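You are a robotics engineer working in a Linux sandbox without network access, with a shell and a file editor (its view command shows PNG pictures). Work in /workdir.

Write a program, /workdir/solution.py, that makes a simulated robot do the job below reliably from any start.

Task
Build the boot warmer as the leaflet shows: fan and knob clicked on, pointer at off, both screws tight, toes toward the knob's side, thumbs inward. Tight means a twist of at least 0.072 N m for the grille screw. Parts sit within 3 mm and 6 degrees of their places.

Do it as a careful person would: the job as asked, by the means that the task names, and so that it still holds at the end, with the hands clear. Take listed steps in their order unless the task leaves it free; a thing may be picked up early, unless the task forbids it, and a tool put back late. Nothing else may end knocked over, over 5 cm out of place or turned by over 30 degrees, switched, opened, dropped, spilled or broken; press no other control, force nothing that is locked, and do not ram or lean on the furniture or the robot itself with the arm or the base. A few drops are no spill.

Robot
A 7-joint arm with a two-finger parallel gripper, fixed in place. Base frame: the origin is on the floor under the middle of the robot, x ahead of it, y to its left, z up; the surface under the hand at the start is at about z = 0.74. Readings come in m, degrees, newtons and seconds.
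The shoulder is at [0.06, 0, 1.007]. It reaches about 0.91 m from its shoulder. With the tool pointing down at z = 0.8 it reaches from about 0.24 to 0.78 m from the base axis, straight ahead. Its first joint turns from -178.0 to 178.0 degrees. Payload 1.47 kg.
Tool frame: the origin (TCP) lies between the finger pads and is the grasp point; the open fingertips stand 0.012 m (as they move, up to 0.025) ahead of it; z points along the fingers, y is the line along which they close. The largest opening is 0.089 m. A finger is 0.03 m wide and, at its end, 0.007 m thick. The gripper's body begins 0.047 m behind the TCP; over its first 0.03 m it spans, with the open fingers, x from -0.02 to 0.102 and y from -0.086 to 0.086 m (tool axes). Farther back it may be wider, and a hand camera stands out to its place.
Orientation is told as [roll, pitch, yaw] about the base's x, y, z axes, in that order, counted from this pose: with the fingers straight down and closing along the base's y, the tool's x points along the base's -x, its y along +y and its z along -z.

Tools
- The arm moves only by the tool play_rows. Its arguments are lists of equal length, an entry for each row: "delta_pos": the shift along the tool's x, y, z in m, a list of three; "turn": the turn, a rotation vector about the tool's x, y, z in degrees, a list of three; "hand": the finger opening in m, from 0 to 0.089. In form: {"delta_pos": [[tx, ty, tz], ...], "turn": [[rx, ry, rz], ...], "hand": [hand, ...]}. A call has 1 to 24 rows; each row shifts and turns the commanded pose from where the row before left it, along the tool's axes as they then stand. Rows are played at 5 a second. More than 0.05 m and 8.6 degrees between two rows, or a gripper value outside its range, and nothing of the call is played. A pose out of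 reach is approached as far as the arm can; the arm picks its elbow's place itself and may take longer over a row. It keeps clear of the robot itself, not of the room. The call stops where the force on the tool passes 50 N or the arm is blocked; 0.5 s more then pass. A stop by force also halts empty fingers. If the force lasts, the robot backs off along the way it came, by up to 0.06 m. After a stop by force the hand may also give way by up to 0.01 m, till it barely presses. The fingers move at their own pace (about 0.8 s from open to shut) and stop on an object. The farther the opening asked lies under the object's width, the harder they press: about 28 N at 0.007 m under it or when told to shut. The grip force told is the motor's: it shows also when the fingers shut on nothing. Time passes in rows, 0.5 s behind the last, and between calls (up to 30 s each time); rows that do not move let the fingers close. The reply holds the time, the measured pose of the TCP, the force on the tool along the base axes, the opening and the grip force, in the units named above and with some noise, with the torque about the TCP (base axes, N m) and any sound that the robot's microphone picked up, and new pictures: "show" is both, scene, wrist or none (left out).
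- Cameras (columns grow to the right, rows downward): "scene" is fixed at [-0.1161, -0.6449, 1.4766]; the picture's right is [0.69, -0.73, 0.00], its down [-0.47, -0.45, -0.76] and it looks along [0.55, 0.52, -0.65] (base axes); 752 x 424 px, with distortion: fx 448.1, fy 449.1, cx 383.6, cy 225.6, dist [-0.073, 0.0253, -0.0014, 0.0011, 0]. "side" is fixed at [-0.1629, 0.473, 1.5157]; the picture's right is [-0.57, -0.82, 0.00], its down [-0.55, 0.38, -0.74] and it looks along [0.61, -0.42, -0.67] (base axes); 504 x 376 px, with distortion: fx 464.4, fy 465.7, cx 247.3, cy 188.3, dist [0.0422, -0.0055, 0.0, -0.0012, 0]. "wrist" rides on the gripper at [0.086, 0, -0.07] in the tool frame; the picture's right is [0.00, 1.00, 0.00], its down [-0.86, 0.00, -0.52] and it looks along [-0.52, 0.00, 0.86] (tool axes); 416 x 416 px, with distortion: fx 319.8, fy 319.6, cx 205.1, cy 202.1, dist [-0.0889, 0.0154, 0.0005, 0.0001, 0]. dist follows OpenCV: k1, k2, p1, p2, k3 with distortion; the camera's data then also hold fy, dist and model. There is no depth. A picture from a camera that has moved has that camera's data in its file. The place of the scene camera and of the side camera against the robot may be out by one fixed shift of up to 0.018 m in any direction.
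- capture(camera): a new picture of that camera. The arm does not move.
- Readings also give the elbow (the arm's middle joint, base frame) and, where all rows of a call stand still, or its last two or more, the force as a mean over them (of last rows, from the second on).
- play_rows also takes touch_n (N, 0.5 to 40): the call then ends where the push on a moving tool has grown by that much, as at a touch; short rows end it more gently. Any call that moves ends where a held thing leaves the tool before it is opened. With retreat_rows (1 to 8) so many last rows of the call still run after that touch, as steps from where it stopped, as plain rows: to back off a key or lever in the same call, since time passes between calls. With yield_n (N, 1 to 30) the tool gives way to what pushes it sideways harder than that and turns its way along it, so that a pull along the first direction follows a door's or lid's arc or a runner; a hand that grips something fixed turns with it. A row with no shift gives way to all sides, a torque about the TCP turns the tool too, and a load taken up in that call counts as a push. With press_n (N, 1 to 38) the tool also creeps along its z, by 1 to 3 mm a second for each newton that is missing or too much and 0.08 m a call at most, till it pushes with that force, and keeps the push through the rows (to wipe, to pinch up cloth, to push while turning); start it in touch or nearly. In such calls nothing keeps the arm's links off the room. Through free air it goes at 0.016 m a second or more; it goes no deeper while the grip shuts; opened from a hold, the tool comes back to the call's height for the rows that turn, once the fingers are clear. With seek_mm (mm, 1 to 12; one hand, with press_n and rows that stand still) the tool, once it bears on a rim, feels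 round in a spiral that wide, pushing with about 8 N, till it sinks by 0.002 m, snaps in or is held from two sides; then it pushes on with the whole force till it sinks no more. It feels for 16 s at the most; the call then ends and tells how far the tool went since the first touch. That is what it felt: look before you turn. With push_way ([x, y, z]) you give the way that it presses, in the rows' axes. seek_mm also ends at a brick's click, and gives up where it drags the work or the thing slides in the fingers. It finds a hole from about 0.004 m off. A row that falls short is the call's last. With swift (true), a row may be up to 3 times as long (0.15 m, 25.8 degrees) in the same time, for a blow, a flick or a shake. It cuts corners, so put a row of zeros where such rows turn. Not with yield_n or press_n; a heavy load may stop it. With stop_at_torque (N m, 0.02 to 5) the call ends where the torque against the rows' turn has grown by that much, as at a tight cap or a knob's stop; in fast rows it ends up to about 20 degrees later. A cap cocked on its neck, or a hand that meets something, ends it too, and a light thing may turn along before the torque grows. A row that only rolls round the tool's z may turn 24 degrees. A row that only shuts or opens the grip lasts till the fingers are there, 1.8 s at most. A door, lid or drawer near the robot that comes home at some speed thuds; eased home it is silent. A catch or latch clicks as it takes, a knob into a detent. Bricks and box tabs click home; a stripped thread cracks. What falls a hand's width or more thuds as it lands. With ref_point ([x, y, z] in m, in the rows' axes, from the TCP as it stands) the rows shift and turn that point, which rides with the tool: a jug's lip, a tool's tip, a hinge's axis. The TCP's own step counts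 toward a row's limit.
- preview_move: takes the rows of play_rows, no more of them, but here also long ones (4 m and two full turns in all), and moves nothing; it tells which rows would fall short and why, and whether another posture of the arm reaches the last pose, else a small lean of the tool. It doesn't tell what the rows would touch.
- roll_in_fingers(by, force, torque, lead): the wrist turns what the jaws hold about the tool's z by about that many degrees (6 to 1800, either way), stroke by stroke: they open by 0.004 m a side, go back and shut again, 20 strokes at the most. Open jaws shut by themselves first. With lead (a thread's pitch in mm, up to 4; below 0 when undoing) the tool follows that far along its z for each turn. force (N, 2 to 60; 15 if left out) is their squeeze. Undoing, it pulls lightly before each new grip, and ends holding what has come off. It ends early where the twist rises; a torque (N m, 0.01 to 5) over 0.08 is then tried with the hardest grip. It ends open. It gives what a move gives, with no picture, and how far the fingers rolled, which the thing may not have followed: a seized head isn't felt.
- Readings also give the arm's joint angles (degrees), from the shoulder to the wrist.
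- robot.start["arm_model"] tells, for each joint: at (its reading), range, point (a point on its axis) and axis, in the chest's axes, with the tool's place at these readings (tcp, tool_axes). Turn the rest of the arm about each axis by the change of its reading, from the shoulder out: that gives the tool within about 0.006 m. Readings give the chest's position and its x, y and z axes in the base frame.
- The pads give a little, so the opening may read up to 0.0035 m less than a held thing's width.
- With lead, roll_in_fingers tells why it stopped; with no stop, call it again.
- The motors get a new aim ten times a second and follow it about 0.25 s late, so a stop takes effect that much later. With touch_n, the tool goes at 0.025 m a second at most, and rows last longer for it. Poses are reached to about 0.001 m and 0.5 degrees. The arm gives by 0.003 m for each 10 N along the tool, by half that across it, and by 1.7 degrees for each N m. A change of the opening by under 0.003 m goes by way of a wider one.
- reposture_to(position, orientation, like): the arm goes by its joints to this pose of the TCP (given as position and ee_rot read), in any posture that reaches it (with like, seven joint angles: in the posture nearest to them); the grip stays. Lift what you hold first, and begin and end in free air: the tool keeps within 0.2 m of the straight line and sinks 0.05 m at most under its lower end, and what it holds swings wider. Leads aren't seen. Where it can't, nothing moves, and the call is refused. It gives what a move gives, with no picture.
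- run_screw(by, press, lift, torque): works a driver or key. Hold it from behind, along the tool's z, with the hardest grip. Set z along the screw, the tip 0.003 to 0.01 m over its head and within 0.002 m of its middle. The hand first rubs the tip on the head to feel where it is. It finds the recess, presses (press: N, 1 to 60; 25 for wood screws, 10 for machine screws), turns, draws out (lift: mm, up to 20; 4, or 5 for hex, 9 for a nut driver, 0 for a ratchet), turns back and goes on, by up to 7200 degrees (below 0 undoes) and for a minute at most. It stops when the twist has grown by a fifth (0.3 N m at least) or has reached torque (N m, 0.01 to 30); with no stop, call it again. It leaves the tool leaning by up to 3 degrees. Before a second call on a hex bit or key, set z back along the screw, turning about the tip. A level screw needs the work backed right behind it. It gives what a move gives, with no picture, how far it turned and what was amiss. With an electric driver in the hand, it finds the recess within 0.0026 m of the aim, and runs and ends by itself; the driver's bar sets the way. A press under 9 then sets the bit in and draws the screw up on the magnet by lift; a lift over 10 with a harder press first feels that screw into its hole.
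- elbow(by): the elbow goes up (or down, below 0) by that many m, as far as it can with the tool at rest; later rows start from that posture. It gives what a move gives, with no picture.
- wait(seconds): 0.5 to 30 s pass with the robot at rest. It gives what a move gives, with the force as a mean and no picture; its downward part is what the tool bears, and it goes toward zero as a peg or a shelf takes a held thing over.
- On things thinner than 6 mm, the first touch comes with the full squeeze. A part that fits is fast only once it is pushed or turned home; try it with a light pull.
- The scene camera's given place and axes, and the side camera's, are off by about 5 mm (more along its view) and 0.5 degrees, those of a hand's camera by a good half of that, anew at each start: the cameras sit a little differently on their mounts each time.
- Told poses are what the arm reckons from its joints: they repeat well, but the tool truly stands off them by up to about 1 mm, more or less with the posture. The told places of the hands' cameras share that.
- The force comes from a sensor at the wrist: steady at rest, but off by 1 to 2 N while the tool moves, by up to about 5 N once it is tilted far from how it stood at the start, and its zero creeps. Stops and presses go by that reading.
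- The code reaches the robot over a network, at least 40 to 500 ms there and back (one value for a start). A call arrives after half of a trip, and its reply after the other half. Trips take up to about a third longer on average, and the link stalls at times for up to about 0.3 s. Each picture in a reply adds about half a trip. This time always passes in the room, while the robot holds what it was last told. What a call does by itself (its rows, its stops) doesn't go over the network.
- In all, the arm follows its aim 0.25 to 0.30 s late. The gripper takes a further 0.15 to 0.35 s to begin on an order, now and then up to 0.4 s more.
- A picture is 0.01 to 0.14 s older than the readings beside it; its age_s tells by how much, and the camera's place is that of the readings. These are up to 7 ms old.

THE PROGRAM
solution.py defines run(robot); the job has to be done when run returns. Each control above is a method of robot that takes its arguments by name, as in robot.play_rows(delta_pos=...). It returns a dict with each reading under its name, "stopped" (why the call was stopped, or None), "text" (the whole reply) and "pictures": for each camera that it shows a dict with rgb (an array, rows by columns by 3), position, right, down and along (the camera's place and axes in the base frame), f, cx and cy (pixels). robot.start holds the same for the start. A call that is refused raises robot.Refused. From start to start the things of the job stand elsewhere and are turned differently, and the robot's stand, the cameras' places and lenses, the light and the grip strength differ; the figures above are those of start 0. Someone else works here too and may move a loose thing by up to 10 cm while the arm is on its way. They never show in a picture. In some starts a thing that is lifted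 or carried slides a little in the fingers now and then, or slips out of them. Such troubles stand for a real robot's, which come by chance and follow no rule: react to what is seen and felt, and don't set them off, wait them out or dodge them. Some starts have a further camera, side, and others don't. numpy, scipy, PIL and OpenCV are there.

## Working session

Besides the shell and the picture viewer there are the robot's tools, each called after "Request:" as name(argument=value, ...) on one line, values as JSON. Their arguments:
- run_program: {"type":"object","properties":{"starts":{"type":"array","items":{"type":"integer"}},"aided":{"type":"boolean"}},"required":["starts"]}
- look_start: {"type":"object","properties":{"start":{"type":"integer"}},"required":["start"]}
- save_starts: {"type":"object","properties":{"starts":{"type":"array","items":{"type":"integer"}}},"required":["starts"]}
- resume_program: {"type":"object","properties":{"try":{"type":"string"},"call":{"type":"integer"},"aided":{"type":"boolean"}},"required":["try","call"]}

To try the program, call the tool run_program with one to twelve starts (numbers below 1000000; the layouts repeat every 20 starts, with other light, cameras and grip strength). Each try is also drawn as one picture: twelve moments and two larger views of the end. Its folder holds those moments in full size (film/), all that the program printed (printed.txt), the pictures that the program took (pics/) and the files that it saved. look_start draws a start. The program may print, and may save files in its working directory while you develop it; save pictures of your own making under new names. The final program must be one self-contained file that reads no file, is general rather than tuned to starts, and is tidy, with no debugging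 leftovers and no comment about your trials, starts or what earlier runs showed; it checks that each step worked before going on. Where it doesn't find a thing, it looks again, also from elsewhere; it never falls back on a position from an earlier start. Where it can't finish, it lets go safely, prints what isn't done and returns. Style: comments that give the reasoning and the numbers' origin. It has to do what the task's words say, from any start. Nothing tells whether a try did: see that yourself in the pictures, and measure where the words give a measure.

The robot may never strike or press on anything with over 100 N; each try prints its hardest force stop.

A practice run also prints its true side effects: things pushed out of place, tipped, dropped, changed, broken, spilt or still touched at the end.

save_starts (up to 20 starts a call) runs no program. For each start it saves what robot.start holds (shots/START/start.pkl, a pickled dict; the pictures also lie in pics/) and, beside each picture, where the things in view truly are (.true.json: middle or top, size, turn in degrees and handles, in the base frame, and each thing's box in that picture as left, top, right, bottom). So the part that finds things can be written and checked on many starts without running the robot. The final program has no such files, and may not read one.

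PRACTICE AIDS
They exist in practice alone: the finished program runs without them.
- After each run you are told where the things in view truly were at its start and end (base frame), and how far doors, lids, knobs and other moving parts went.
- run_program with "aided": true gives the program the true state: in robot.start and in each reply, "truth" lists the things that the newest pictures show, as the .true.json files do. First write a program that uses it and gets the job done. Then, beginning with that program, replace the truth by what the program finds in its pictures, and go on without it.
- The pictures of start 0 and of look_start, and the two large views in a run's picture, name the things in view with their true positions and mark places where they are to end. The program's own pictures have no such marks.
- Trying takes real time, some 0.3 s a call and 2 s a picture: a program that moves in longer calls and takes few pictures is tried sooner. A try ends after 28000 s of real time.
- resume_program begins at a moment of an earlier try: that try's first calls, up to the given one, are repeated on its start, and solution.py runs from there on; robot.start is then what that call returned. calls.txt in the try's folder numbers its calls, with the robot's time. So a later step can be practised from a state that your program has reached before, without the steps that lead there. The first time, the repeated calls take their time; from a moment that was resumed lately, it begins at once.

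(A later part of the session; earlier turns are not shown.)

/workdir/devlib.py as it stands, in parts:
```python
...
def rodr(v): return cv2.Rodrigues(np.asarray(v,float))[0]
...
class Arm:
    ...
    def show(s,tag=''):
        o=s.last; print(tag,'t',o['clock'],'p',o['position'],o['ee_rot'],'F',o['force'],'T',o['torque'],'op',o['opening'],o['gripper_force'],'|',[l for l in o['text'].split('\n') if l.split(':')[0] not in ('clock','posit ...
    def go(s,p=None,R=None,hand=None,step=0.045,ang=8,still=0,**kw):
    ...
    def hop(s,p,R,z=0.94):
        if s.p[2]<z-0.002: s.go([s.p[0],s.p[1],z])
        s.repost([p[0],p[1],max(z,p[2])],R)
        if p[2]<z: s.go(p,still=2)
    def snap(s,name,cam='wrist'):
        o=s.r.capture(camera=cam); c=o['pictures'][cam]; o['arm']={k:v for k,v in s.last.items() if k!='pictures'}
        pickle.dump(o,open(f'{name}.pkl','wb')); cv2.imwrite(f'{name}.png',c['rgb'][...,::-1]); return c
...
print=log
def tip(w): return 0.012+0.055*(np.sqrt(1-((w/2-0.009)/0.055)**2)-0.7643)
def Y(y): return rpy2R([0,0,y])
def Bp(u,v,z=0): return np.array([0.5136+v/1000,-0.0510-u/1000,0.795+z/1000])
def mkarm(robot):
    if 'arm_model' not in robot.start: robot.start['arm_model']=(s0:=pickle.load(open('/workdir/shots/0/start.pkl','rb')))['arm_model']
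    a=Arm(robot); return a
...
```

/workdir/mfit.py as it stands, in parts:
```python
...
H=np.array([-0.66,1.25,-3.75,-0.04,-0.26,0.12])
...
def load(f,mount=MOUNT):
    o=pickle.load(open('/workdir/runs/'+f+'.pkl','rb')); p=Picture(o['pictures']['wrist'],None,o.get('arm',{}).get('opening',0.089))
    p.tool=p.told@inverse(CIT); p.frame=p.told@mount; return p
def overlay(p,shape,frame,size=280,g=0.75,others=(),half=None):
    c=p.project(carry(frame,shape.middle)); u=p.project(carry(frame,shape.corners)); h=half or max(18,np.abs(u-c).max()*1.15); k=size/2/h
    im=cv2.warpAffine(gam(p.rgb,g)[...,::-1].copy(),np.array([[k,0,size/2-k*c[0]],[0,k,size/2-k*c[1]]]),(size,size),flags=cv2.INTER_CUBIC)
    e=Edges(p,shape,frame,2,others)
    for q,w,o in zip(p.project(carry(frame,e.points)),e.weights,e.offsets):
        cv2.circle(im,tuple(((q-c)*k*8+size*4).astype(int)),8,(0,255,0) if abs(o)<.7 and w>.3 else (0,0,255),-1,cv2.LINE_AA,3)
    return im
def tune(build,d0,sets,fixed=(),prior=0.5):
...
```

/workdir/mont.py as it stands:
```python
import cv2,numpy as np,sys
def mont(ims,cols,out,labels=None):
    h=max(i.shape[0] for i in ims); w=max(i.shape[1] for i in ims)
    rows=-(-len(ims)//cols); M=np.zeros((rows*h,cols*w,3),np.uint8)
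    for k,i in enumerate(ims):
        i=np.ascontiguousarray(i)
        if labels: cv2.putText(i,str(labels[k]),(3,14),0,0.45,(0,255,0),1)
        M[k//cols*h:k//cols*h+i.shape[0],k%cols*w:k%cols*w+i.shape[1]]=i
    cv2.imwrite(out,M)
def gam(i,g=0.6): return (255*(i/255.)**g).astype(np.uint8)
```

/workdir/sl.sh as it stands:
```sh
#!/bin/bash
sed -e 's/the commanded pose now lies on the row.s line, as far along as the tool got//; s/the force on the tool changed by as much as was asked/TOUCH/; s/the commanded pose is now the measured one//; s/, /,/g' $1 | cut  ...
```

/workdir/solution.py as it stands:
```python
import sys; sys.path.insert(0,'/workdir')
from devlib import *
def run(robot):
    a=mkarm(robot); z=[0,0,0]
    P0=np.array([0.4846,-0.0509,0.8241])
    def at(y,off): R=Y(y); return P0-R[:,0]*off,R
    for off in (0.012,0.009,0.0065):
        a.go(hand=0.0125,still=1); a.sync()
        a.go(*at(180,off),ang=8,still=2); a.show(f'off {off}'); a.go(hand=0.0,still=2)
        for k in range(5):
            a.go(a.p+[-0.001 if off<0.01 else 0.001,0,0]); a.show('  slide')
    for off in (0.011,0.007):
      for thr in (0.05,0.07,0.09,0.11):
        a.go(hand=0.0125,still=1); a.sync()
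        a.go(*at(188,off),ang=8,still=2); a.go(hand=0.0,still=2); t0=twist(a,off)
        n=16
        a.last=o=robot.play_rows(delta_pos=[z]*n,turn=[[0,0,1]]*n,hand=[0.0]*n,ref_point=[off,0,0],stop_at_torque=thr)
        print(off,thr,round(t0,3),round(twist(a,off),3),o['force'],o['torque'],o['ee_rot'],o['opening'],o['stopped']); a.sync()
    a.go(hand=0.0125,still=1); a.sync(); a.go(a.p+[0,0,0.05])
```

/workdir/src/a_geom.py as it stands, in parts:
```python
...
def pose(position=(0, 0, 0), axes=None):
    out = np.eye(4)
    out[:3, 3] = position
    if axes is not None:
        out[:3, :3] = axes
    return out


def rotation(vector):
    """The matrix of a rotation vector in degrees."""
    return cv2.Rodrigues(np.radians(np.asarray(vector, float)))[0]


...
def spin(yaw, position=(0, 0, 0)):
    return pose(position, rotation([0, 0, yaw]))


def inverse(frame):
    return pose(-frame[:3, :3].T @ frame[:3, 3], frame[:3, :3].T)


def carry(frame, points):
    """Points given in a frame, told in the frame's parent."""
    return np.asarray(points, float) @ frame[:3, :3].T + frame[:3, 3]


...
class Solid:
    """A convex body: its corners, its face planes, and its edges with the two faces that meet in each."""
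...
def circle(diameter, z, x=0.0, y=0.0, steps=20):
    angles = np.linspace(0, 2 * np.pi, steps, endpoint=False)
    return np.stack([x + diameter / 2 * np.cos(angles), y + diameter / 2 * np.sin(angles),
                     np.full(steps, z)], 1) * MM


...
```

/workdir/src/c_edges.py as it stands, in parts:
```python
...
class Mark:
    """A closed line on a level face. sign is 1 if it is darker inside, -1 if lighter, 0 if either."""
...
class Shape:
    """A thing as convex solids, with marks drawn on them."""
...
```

View /workdir/v/a.png

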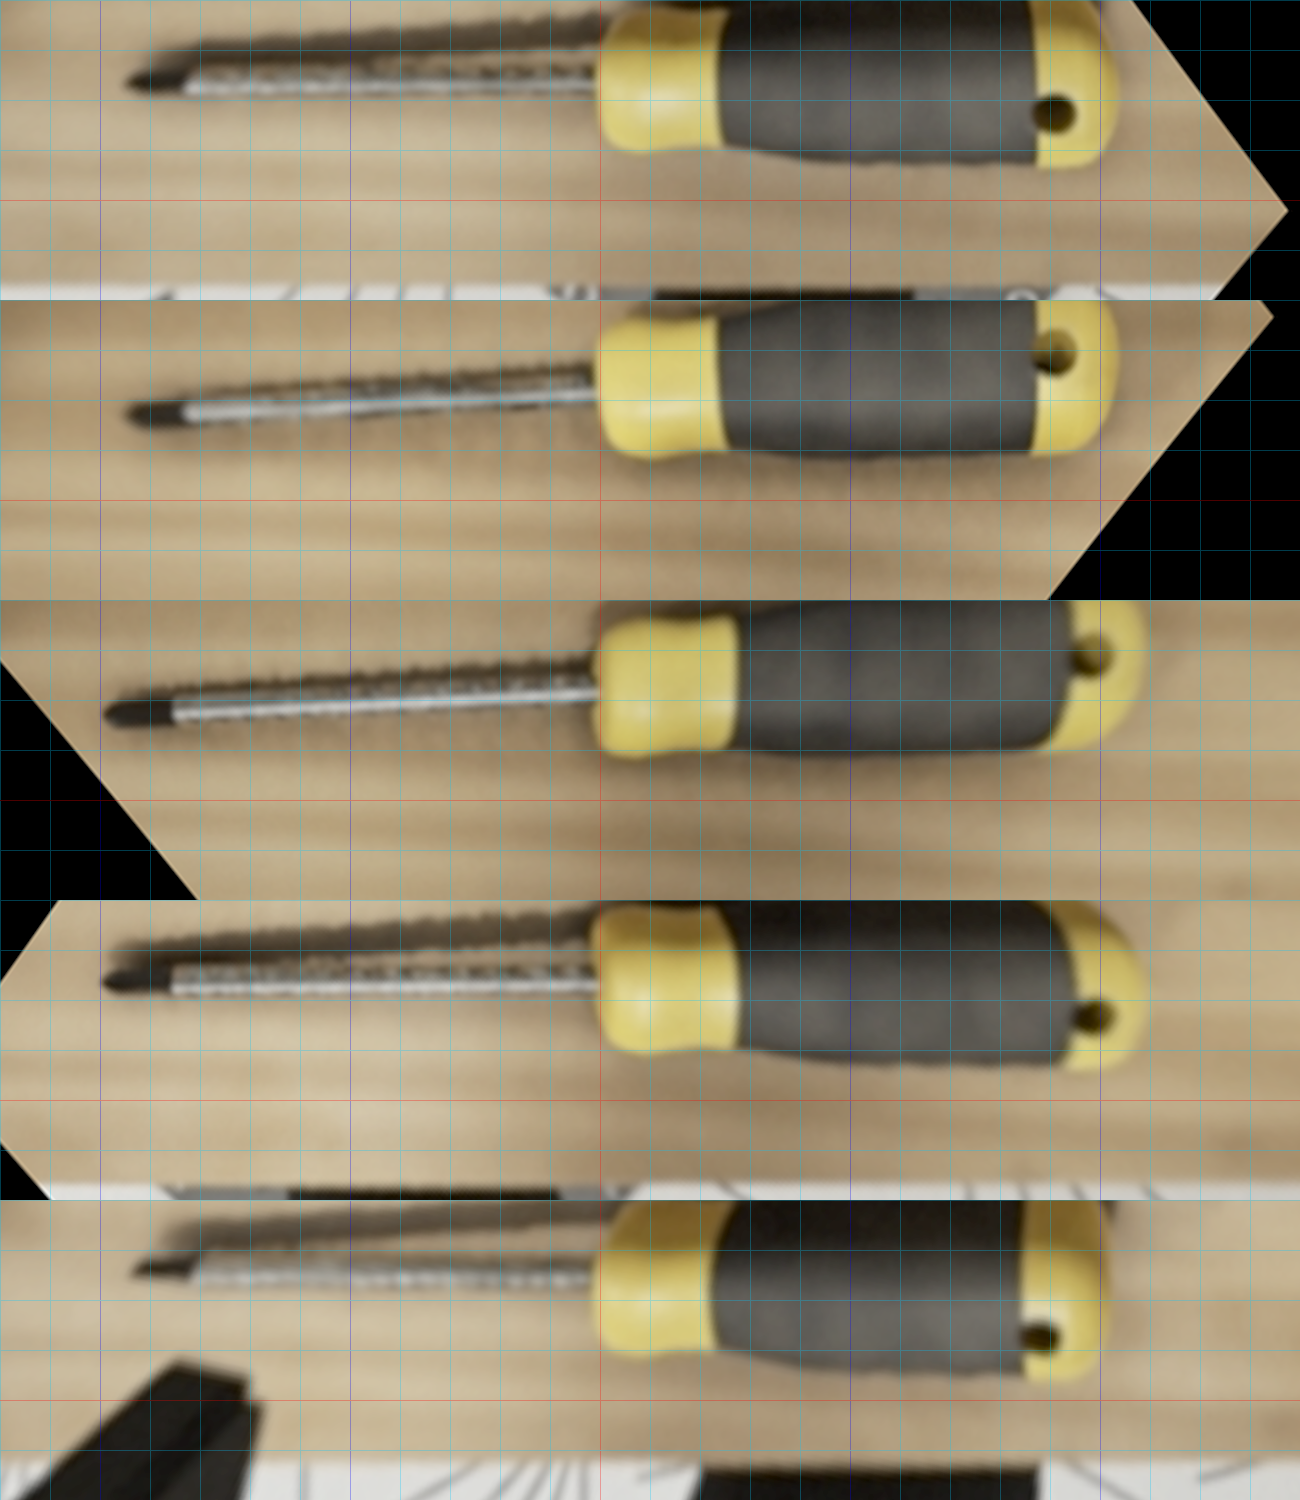

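```bash
cd /workdir && ./sl.sh runs/016_start0/log.txt 200
```

```text
off 0.012 t 431.0 p [0.4721,-0.0513,0.8242] [0.2,0.1,-179.9] F [-0.6,0.1,0.0] T [0.0,-0.09,0.02] op 0.0129 0.1 | ['mean force: [-0.56,-0.07,0.04]']
  slide t 433.7 p [0.4721,-0.0509,0.8242] [0.1,0.1,-179.8] F [-2.5,2.4,0.8] T [0.08,-0.13,0.06] op 0.0087 27.7 | []
  slide t 434.5 p [0.4722,-0.0509,0.8242] [0.0,-0.1,-179.8] F [-5.0,2.7,2.3] T [0.06,-0.01,0.07] op 0.0087 27.7 | []
  slide t 435.3 p [0.4723,-0.0509,0.8243] [0.1,-0.2,-179.9] F [-6.5,1.5,3.2] T [0.05,0.04,0.05] op 0.0087 27.6 | []
  slide t 436.2 p [0.4724,-0.0509,0.8243] [0.0,-0.5,-179.9] F [-9.2,1.1,4.2] T [0.11,0.09,0.06] op 0.0087 27.6 | []
  slide t 437.0 p [0.4726,-0.0509,0.8243] [0.0,-0.6,-179.8] F [-11.0,2.9,5.3] T [0.06,0.11,0.08] op 0.0087 27.9 | []
off 0.009 t 440.1 p [0.4806,-0.0512,0.8242] [0.1,0.9,179.9] F [-1.0,0.4,2.7] T [0.02,-0.05,0.02] op 0.0129 0.2 | ['mean force: [-1.07,0.3,2.29]']
  slide t 442.8 p [0.4803,-0.0508,0.8241] [0.0,1.0,180.0] F [-0.1,2.9,0.5] T [0.01,-0.09,0.04] op 0.0087 28.1 | []
  slide t 443.6 p [0.4802,-0.0507,0.8241] [0.1,1.2,180.0] F [3.3,2.8,0.4] T [-0.02,-0.12,0.05] op 0.0087 27.7 | []
  slide t 444.4 p [0.4802,-0.0507,0.8241] [0.1,1.4,180.0] F [4.8,1.5,0.5] T [0.01,-0.15,0.05] op 0.0087 27.5 | []
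  slide t 445.3 p [0.4801,-0.0507,0.8241] [0.1,1.5,-180.0] F [6.0,2.2,0.4] T [0.06,-0.22,0.04] op 0.0087 28.0 | []
  slide t 446.1 p [0.479,-0.0508,0.824] [0.1,1.5,-180.0] F [7.2,2.2,0.3] T [0.08,-0.25,0.05] op 0.0087 28.1 | []
off 0.0065 t 449.4 p [0.4743,-0.0507,0.8243] [0.3,-0.6,-180.0] F [-0.9,0.2,0.0] T [-0.02,-0.13,0.02] op 0.0129 0.0 | ['mean force: [-0.8,0.09,0.44]']
  slide t 451.9 p [0.4746,-0.0509,0.8241] [0.3,-0.5,-179.9] F [1.7,1.3,0.2] T [-0.01,-0.13,0.05] op 0.0087 28.3 | []
  slide t 452.8 p [0.4745,-0.0508,0.8241] [0.3,-0.4,-179.9] F [3.2,0.3,0.1] T [-0.04,-0.21,0.05] op 0.0087 27.5 | []
  slide t 453.6 p [0.4744,-0.0509,0.8241] [0.0,-0.3,179.7] F [5.9,0.0,0.1] T [-0.06,-0.25,0.06] op 0.0087 27.8 | []
  slide t 454.5 p [0.4743,-0.0509,0.8241] [-0.1,-0.2,179.7] F [7.2,1.1,-0.1] T [0.0,-0.3,0.05] op 0.0087 27.8 | []
  slide t 455.3 p [0.473,-0.0509,0.8242] [0.0,-0.2,179.7] F [7.1,1.1,-0.2] T [0.0,-0.19,0.02] op 0.0087 27.7 | []
0.011 0.05 0.015 -0.045 [0.9,0.6,0.4] [-0.03,-0.04,-0.04] [0.1,-0.4,-172.6] 0.0087 stopped in row 2: the torque grew by the amount asked; 
0.011 0.07 0.01 0.016 [-0.6,0.4,0.5] [0.01,-0.04,0.02] [0.1,-0.1,178.5] 0.0087 stopped in row 11: the torque grew by the amount asked; 
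0.011 0.09 0.005 -0.003 [0.2,0.3,0.3] [-0.01,0.02,0.0] [-0.2,-0.1,178.3] 0.0087 stopped in row 11: the torque grew by the amount asked; 
0.011 0.11 0.02 0.082 [0.6,-3.0,0.2] [-0.07,-0.05,0.05] [0.1,-0.3,172.0] 0.0087 None
0.007 0.05 -0.002 -0.011 [-0.2,0.2,-0.4] [-0.01,-0.09,-0.01] [0.1,-0.1,-179.8] 0.0087 stopped in row 9: the torque grew by the amount asked; 
0.007 0.07 -0.006 0.001 [0.1,-0.2,0.2] [0.07,0.0,0.0] [0.0,0.0,179.2] 0.0087 stopped in row 11: the torque grew by the amount asked; 
0.007 0.09 -0.007 0.081 [0.2,-0.2,0.2] [0.05,-0.06,0.08] [-0.1,0.1,172.3] 0.0087 None
0.007 0.11 -0.003 0.061 [-2.5,-1.3,0.2] [-0.07,-0.04,0.05] [0.3,-0.3,171.9] 0.0087 None
```

```bash
cd /workdir && cat > m2.py <<'E'
from mfit import *
def L(*pats): return [load(f[len('runs/'):-4]) for p in pats for f in sorted(glob.glob(f'runs/{p}.pkl'))]
V=np.vstack
def drv(z,pitch,ds,dn0,dn1,ln,db0,lb0,db1,lb1,db2,lb2,de,le,lt):
    F=pose([0,0,z*MM],rotation([0,90+pitch,0]))   # local z towards the tip, origin at the neck's front
    c=lambda d,l: carry(F,circle(d,-l,steps=16))
    return [V([c(1,-lt),c(ds,-lt+5),c(ds,0)]),V([c(dn0-7,0),c(dn0,5),c(dn1,ln)]),V([c(dn1,ln),c(db0,lb0),c(db1,lb1)]),V([c(db1,lb1),c(db2,lb2),c(de,le)])],[]
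sh,F=tune(drv,dict(z=14,pitch=3,ds=6,dn0=27,dn1=26,ln=25,db0=32,lb0=45,db1=33,lb1=88,db2=30,lb2=99,de=16,le=105,lt=100),[(spin(91,[0.313,0.001,0.74]),L('004_start0/drv?','004_start0/tip?'))],[],prior=0.3)
ps=L('004_start0/drv?','004_start0/tip?')
mont([overlay(ps[i],sh,F[0],500) for i in (1,2,3,4,8,9)],3,'v/a.png')
E
python3 m2.py; grep -n "" runs/009_start0/calls.txt | sed -n '75,100p' | tr '\n' ';'; cat runs/009_start0/solution.py; ./sl.sh runs/009_start0/log.txt 200 | head -12
```

```text
drv {'z': 13.3, 'pitch': 3.2, 'ds': 2.5, 'dn0': 26.4, 'dn1': 23.9, 'ln': 21.7, 'db0': 31.8, 'lb0': 43.6, 'db1': 33.1, 'lb1': 92.8, 'db2': 26.7, 'lb2': 97.5, 'de': 13.6, 'le': 100.5, 'lt': 102.9} med 0.24 [([312.6, -1.1], 92.1)]
75:75 114.2 s play_rows;76:76 115.5 s play_rows;77:77 117.4 s play_rows;78:78 118.8 s play_rows;79:79 118.9 s capture;80:80 120.0 s play_rows;81:81 122.0 s reposture_to;82:82 123.7 s play_rows;83:83 124.9 s play_rows;84:84 125.0 s capture;85:85 127.2 s play_rows;86:86 127.3 s capture;87:87 128.8 s play_rows;88:88 130.5 s play_rows;89:89 131.7 s play_rows;90:90 133.9 s play_rows;91:91 134.2 s capture;92:92 135.7 s play_rows;93:93 137.9 s play_rows;94:94 139.4 s play_rows;95:95 141.6 s play_rows;96:96 143.1 s play_rows;97:97 145.3 s play_rows;98:98 146.6 s play_rows;99:99 148.8 s play_rows;100:100 150.0 s play_rows;import sys; sys.path.insert(0,'/workdir')
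from devlib import *
def run(robot):
    a=mkarm(robot); a.hand=0.02
    a.go(a.p+[0,0,0.03],still=3)
    for d in [(0,0,0),(.3,0,0),(.3,0,0),(.3,0,0),(-.3,0,0),(-.3,0,0),(-1,0,0),(0,.3,0),(0,.3,0),(0,.3,0),(0,-.3,0),(0,-1,0),(0,0,.3),(0,0,-.6),(0,0,0),(0,0,0)]:
        a.go(a.p+np.array(d)/1000,still=1); print(d,((np.array(a.last['position'])-a.p)*1000).round(1),a.last['ee_rot'])
    off=0.011
    h=pick(a,'screw',(0.5943,-0.3727),0.0145,90,0.009,off=-off)
    a.snap('screw_held')
    put(a,'screw',0.5,-29,180,h,8,-10,touch=2,off=-off)
    a.snap('screw_in')
    a.go(a.p+[0,0,-0.0005],still=3); foot(a,h,'lean')
    turn(a,off,25,0.0); foot(a,h,'turned')
    for i in range(12):
        a.go(hand=0.0125); turn(a,off,-50,0.0125); 
        if i%3==0: foot(a,h,'back'); a.snap(f'roll{i}')
        a.go(hand=0.0); turn(a,off,50,0.0); a.show('turned')
    a.snap('end')
(0,0,0) [ 0.7 -0.3  0.9] [0.0,0.0,179.9]
(0.3,0,0) [ 0.4 -0.3  0.9] [0.0,0.0,179.9]
(0.3,0,0) [ 0.1 -0.3  0.9] [0.0,0.0,179.9]
(0.3,0,0) [ 1.1 -0.4  1. ] [0.0,0.0,179.9]
(-0.3,0,0) [ 1.4 -0.4  1.1] [0.0,0.0,179.9]
(-0.3,0,0) [ 0.7 -0.3  1.3] [0.0,0.0,179.9]
(-1,0,0) [ 1.7 -0.3  1.3] [0.0,0.0,179.9]
(0,0.3,0) [0.7 0.1 1.1] [0.0,0.0,179.9]
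(0,0.3,0) [ 0.7 -0.2  1. ] [0.0,0.0,179.9]
(0,0.3,0) [ 0.7 -0.5  1.1] [0.0,0.0,179.9]
(0,-0.3,0) [ 0.7 -0.2  1.1] [0.0,0.0,179.9]
(0,-1,0) [ 0.6 -0.5  1. ] [0.0,0.0,179.9]
```

View /workdir/v/a.png

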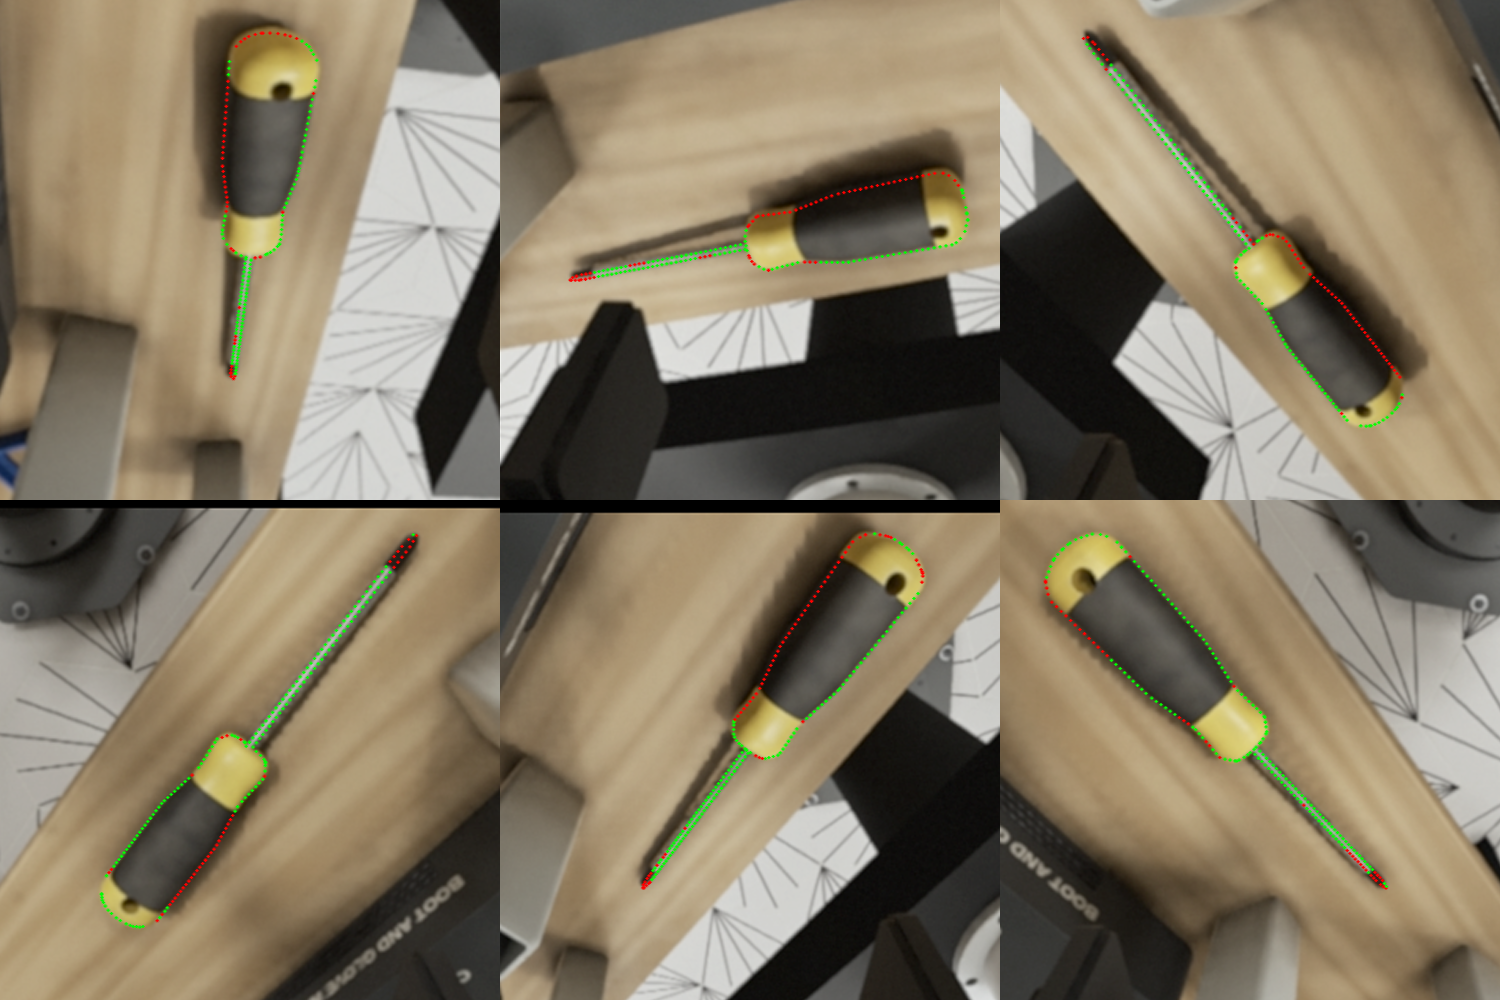

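```bash
cd /workdir && cat > solution.py <<'E'
import sys; sys.path.insert(0,'/workdir')
from devlib import *
def run(robot):
    a=mkarm(robot); a.hand=0.0
    a.go(hand=0.02,still=1); a.go(a.p+[0,0,0.1]); a.go(hand=0.055)
    hd=np.radians(92.1); d=np.array([np.cos(hd),np.sin(hd),0])
    G=np.array([0.3126,-0.0011,0])-0.068*d; yaw=92.1-180
    p=np.r_[G[:2],0.7425+tip(0.033)]
    a.hop(p+[0,0,0.05],Y(yaw),0.96); a.go(p,still=2,step=0.02); a.snap('d_open')
    a.go(hand=0.0,still=2); a.show('shut'); a.snap('d_shut')
    a.go(p+[0,0,0.02],still=4); a.show('lift'); a.snap('d_lift'); a.go(p+[0,0,0.22]); a.snap('d_up')
    g=0.0095; L=0.169
    def at(tilt,slope,T):
        R=Y(-90)@rodr([0,-np.radians(tilt),0]); s=np.radians(slope)
        return T-L*np.array([0,np.cos(s),-np.sin(s)])-g*R[:,2],R
    T=Bp(-106,51,-14)
    p,R=at(47,50.2,T+np.array([0,-0.04,0.06])); print(R.round(2))
    a.go(p,R,still=2); a.show('near'); a.snap('d_near'); a.snap('s_near','scene')
    a.go(*at(47,50.2,T),touch_n=3); a.show('in'); a.snap('d_in')
    T=Bp(-110,51,-14)
    for k in range(1,11):
        a.go(*at(47*(1-k/10),50.2+39.8*k/10,T),still=2); a.show(f'arc{k}'); a.snap(f'd_arc{k}')
    a.go(a.p+[0,-0.012,0],still=2); a.show('off'); a.snap('d_off')
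    a.go(a.p+[0,0,0.05],still=2); a.snap('d_free'); a.snap('s_free','scene')
E
```

```text
(no output)
```

Request:
resume_program(try="runs/009_start0", call=86, aided=true)

```text
start 0: the program ran to its end; ended at 168 s after 44 calls; force stops 0; side effects: bd driver is still touched; picture: runs/017_start0/film.png
truly, at the start (base frame, m): filter pad middle [0.338, -0.38, 0.748], turned 76.0 degrees; fan grille middle [0.382, -0.262, 0.752], turned -107.0 degrees; scent pod middle [0.359, 0.294, 0.758], turned 134.0 degrees; boot tube middle [0.306, 0.187, 0.795], turned 103.0 degrees; drip collar middle [0.575, 0.331, 0.746], turned -77.0 degrees; boot nozzle middle [0.563, 0.184, 0.77], turned -45.0 degrees; glove tube middle [0.353, 0.351, 0.772], turned 153.0 degrees; glove nozzle middle [0.511, -0.255, 0.775], turned 150.0 degrees; scent pod middle [0.397, 0.423, 0.758], turned 121.0 degrees; boot tube middle [0.382, 0.086, 0.795], turned -9.0 degrees; drip collar middle [0.419, 0.2, 0.746], turned 31.0 degrees; boot nozzle middle [0.678, 0.398, 0.77], turned -114.0 degrees; glove tube middle [0.6, 0.26, 0.772], turned -13.0 degrees; glove nozzle middle [0.723, -0.33, 0.775], turned -73.0 degrees; fan wheel middle [0.435, -0.505, 0.752], turned 93.0 degrees; grille screw middle [0.595, -0.372, 0.75], turned -135.0 degrees
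truly, at the end (base frame, m): filter pad middle [0.529, -0.051, 0.795], turned 90.0 degrees; fan grille middle [0.529, -0.051, 0.807], turned -90.0 degrees; scent pod middle [0.359, 0.294, 0.758], turned 134.0 degrees; boot tube middle [0.306, 0.187, 0.795], turned 103.0 degrees; drip collar middle [0.575, 0.331, 0.746], turned -77.0 degrees; boot nozzle middle [0.563, 0.184, 0.77], turned -45.0 degrees; glove tube middle [0.353, 0.351, 0.772], turned 153.0 degrees; glove nozzle middle [0.511, -0.255, 0.775], turned 150.0 degrees; scent pod middle [0.397, 0.423, 0.758], turned 121.0 degrees; boot tube middle [0.382, 0.086, 0.795], turned -9.0 degrees; drip collar middle [0.419, 0.2, 0.746], turned 31.0 degrees; boot nozzle middle [0.678, 0.398, 0.77], turned -114.0 degrees; glove tube middle [0.6, 0.26, 0.772], turned -13.0 degrees; glove nozzle middle [0.723, -0.33, 0.775], turned -73.0 degrees; grille screw middle [0.485, -0.05, 0.798], turned -45.0 degrees; grille screw middle [0.507, -0.345, 0.75], turned -56.0 degrees
```

```bash
cd /workdir && ./sl.sh runs/017_start0/log.txt 200; python3 -c "
import cv2,glob
from mont import *
N='d_open d_shut d_lift d_up d_near d_in d_arc3 d_arc6 d_arc8 d_arc10 d_off d_free'.split()
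ims=[gam(cv2.imread(f'runs/017_start0/{n}.png'),0.7) for n in N]
mont(ims,4,'v/a.png',N)"
```

```text
shut t 140.6 p [0.3153,-0.0696,0.7671] [0.0,0.0,-88.1] F [-0.2,-0.5,-0.2] T [0.07,-0.05,0.0] op 0.0331 28.0 | ['mean force: [-0.37,-0.28,-0.27]']
lift t 142.4 p [0.3149,-0.0694,0.787] [0.0,-0.1,-88.1] F [-0.5,-0.4,-1.3] T [0.03,-0.06,0.0] op 0.0331 27.8 | ['mean force: [-0.47,-0.19,-1.13]']
[[-0.    1.    0.  ]
 [ 0.68  0.   -0.73]
 [-0.73  0.   -0.68]]
near t 146.7 p [0.5647,-0.0861,0.9772] [0.3,-47.0,-90.2] F [0.0,0.1,-1.1] T [-0.05,0.0,0.0] op 0.0331 28.1 | ['mean force: [0.61,-0.51,-0.68]']
in t 150.5 p [0.5651,-0.0455,0.9168] [0.3,-47.0,-90.2] F [-0.3,-0.1,-0.8] T [0.0,-0.03,0.03] op 0.0331 28.1 | []
arc1 t 151.9 p [0.5647,-0.0332,0.9247] [0.1,-42.1,-90.0] F [-0.2,0.1,-1.0] T [-0.04,-0.03,0.02] op 0.0331 27.9 | ['mean force: [-0.22,-0.66,-0.78]']
arc2 t 153.3 p [0.5651,-0.0252,0.9321] [0.1,-38.0,-90.1] F [-0.1,-2.0,-0.3] T [-0.39,0.06,0.0] op 0.032 27.8 | ['mean force: [-0.44,-1.67,-0.4]']
arc3 t 154.7 p [0.5648,-0.0143,0.9385] [0.1,-32.9,-90.0] F [-0.3,-0.2,-1.0] T [-0.14,-0.02,0.03] op 0.0315 27.7 | ['mean force: [-0.42,-0.1,-1.08]']
arc4 t 156.3 p [0.5655,-0.0045,0.9439] [0.0,-28.3,-90.1] F [-0.2,0.2,-1.4] T [-0.07,-0.03,0.02] op 0.0315 27.6 | ['mean force: [-0.38,0.34,-1.13]']
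arc5 t 157.7 p [0.5654,0.005,0.949] [0.1,-23.5,-90.1] F [-0.5,-1.3,-1.2] T [-0.09,-0.07,0.03] op 0.0315 28.2 | ['mean force: [-0.34,-0.62,-1.21]']
arc6 t 159.1 p [0.5651,0.0155,0.9524] [-0.2,-18.8,-90.1] F [0.3,-0.5,-1.1] T [-0.05,0.06,-0.02] op 0.0315 27.7 | ['mean force: [-0.02,-0.32,-1.06]']
arc7 t 160.6 p [0.5652,0.0263,0.9558] [0.1,-13.9,-90.2] F [-0.4,-0.6,-1.2] T [-0.21,-0.08,0.02] op 0.0315 28.0 | ['mean force: [-0.1,-0.26,-0.77]']
arc8 t 162.0 p [0.5646,0.0371,0.9576] [0.2,-9.2,-89.8] F [-0.3,0.3,-1.4] T [-0.13,-0.03,0.01] op 0.0315 27.9 | ['mean force: [-0.09,0.18,-1.13]']
arc9 t 163.4 p [0.5652,0.0477,0.9588] [0.0,-4.9,-89.9] F [-0.4,-0.9,-0.7] T [-0.08,-0.12,0.01] op 0.0315 28.3 | ['mean force: [-0.36,-0.51,-0.77]']
arc10 t 164.8 p [0.5651,0.0587,0.96] [0.2,-0.1,-90.0] F [-0.2,-1.2,-1.1] T [-0.05,0.03,0.01] op 0.0315 27.9 | ['mean force: [-0.2,-1.12,-1.05]']
off t 166.2 p [0.5654,0.0472,0.9595] [0.2,0.1,-90.0] F [0.5,-0.1,-1.2] T [0.0,0.08,0.0] op 0.0315 27.4 | ['mean force: [0.24,-0.21,-1.11]']
```

View /workdir/v/a.png

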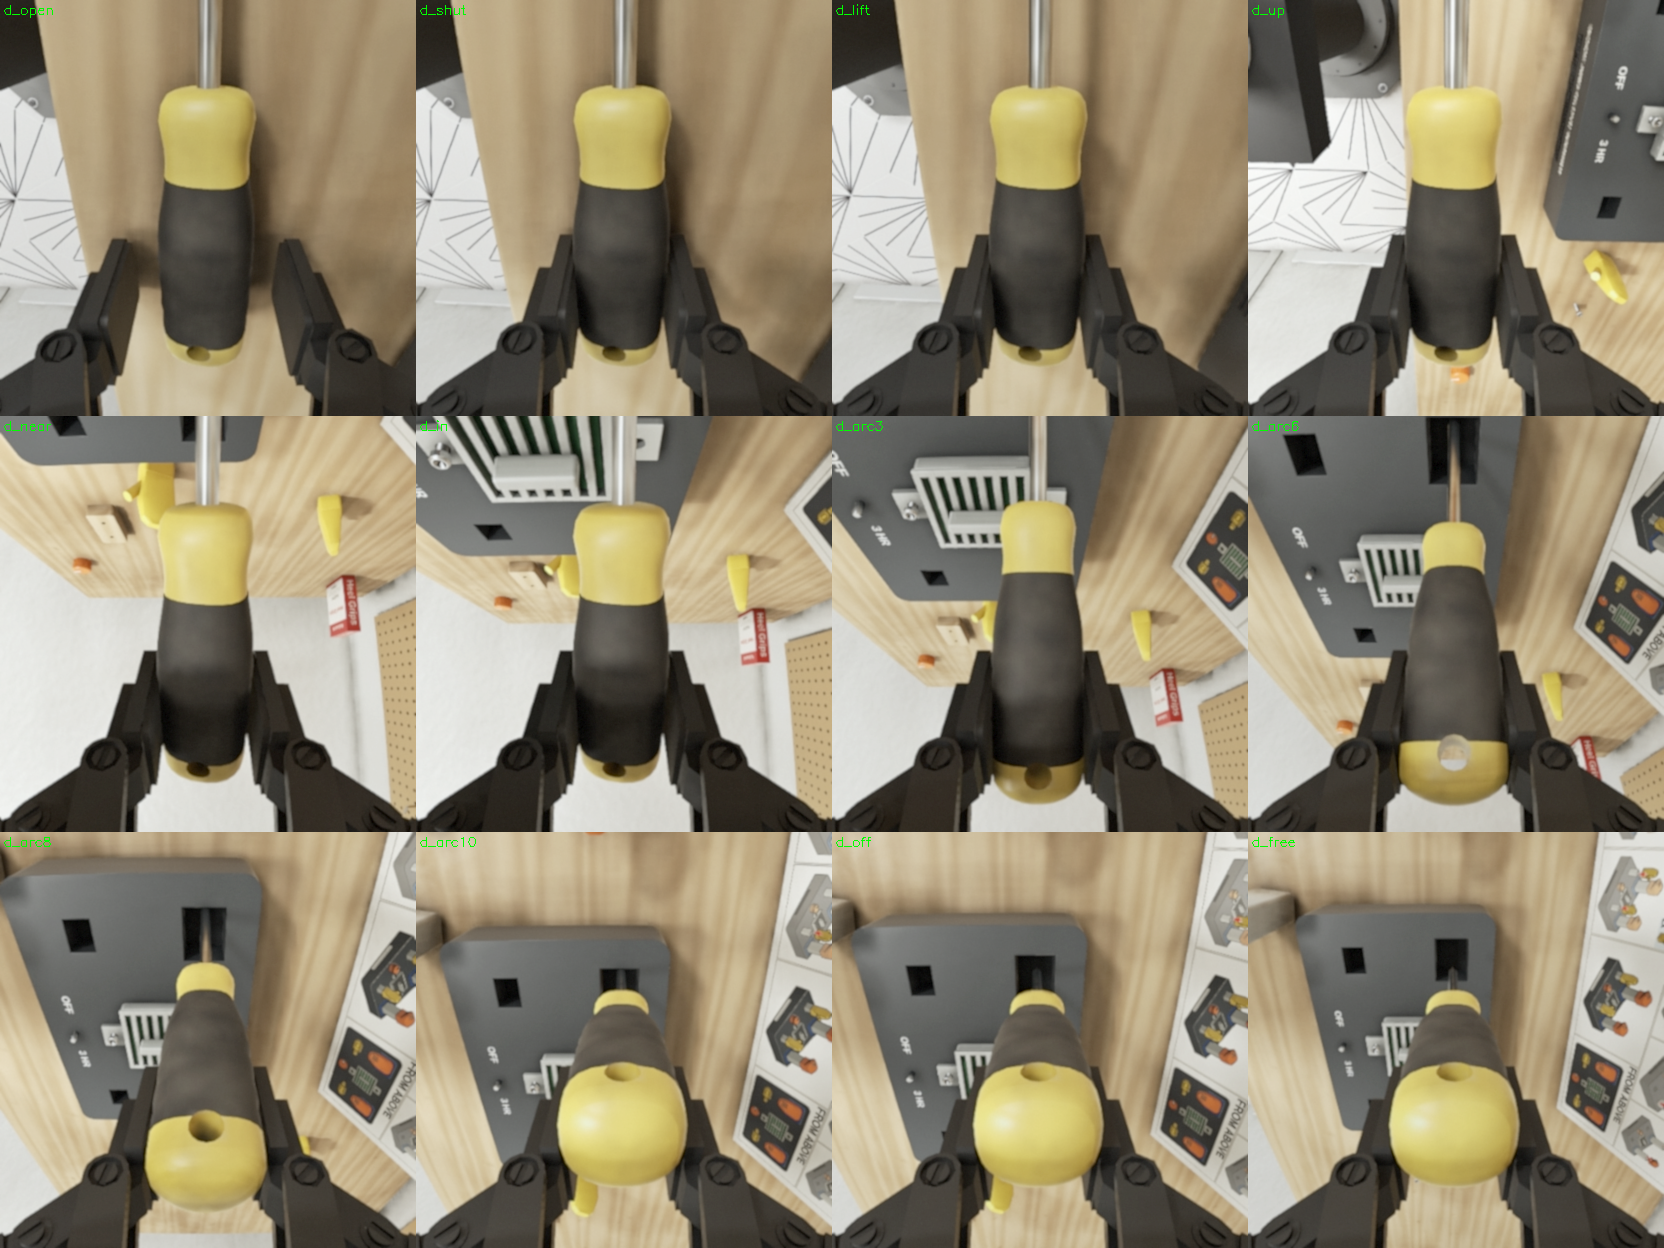

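```bash
cd /workdir && cat > m3.py <<'E'
from mfit import *
V=np.vstack
c=lambda d,l: circle(d,-l,steps=16)
sh=Shape([Solid(a) for a in [V([c(1,-101),c(5.5,-96),c(5.5,0)]),V([c(19.4,0),c(26.4,5),c(24,22)]),V([c(24,22),c(31.8,44),c(33,83)]),V([c(33,83),c(32,92),c(26.7,97.5),c(13.6,100.5)])]],[Mark(c(24,22)),Mark(c(33,83))][:0])
def infit(name,al,x,z):
    p=load(name); p.cache['clear']=np.ones((416,416),np.uint8); T=p.tool
    R=rotation([0,al,0]); F=T@pose(np.array([x,0,z])*MM+R[:,2]*0.068,R)
    fr=np.array([np.r_[T[:3,0],0,0,0],np.r_[T[:3,1],0,0,0],np.r_[T[:3,2],0,0,0],np.r_[0,0,0,T[:3,1]],np.r_[0,0,0,T[:3,0]]])
    F,s=fit(sh,F,[p],fr,reaches=(20,15,10,6,4,3,2)); H=inverse(T)@F
    print(name,round(s,2),'alpha',np.degrees(np.arctan2(H[0,2],H[2,2])).round(1),'G',(carry(H,[0,0,-.068])*1000).round(1),'tip',(carry(H,[0,0,.101])*1000).round(1))
    return overlay(p,sh,F,416,half=208),np.degrees(np.arctan2(H[0,2],H[2,2])),carry(H,[0,0,-.068])*1000
if __name__=='__main__':
  ims=[]; x,z=0,9.5
  for n,al in [('d_up',87),('d_arc2',72),('d_arc3',61),('d_arc4',52),('d_arc5',43),('d_arc6',35),('d_arc7',26),('d_arc8',17),('d_arc9',8),('d_arc10',-2),('d_off',-2),('d_free',-2)]:
    im,a,G=infit('017_start0/'+n,al,x,z); ims.append(im); x,z=G[0],G[2]
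  mont(ims,4,'v/a.png')
E
python3 m3.py
```

```text
017_start0/d_up 0.5 alpha 86.5 G [ 1.4 -0.6  9.6] tip [170.1   0.4  20. ]
017_start0/d_arc2 0.64 alpha 70.4 G [ 2.2 -0.4  8.8] tip [161.5  -2.2  65.3]
017_start0/d_arc3 0.62 alpha 59.0 G [ 4.2 -0.4  6.8] tip [149.2  -0.5  93.8]
017_start0/d_arc4 0.66 alpha 48.3 G [ 7.4 -0.4  4.6] tip [133.6  -0.4 117.1]
017_start0/d_arc5 0.58 alpha 39.0 G [10.  -0.3  3.8] tip [116.2  -0.5 135.2]
017_start0/d_arc6 0.6 alpha 30.5 G [12.7 -0.4  3.4] tip [ 98.4  -0.3 149. ]
017_start0/d_arc7 0.56 alpha 19.5 G [16.2 -0.4  2.6] tip [ 72.6  -0.5 161.9]
017_start0/d_arc8 0.69 alpha 10.3 G [18.9 -0.4  2.4] tip [ 49.1  -0.7 168.7]
017_start0/d_arc9 0.69 alpha 1.2 G [21.5 -0.4  2.9] tip [ 25.   -0.7 171.9]
017_start0/d_arc10 0.62 alpha -8.1 G [24.3 -0.4  2.9] tip [  0.6  -0.7 170.2]
017_start0/d_off 0.53 alpha -8.1 G [24.3 -0.4  2.9] tip [  0.6  -0.6 170.2]
017_start0/d_free 0.48 alpha -8.5 G [24.2 -0.4  3.7] tip [ -0.7  -0.7 170.9]
```

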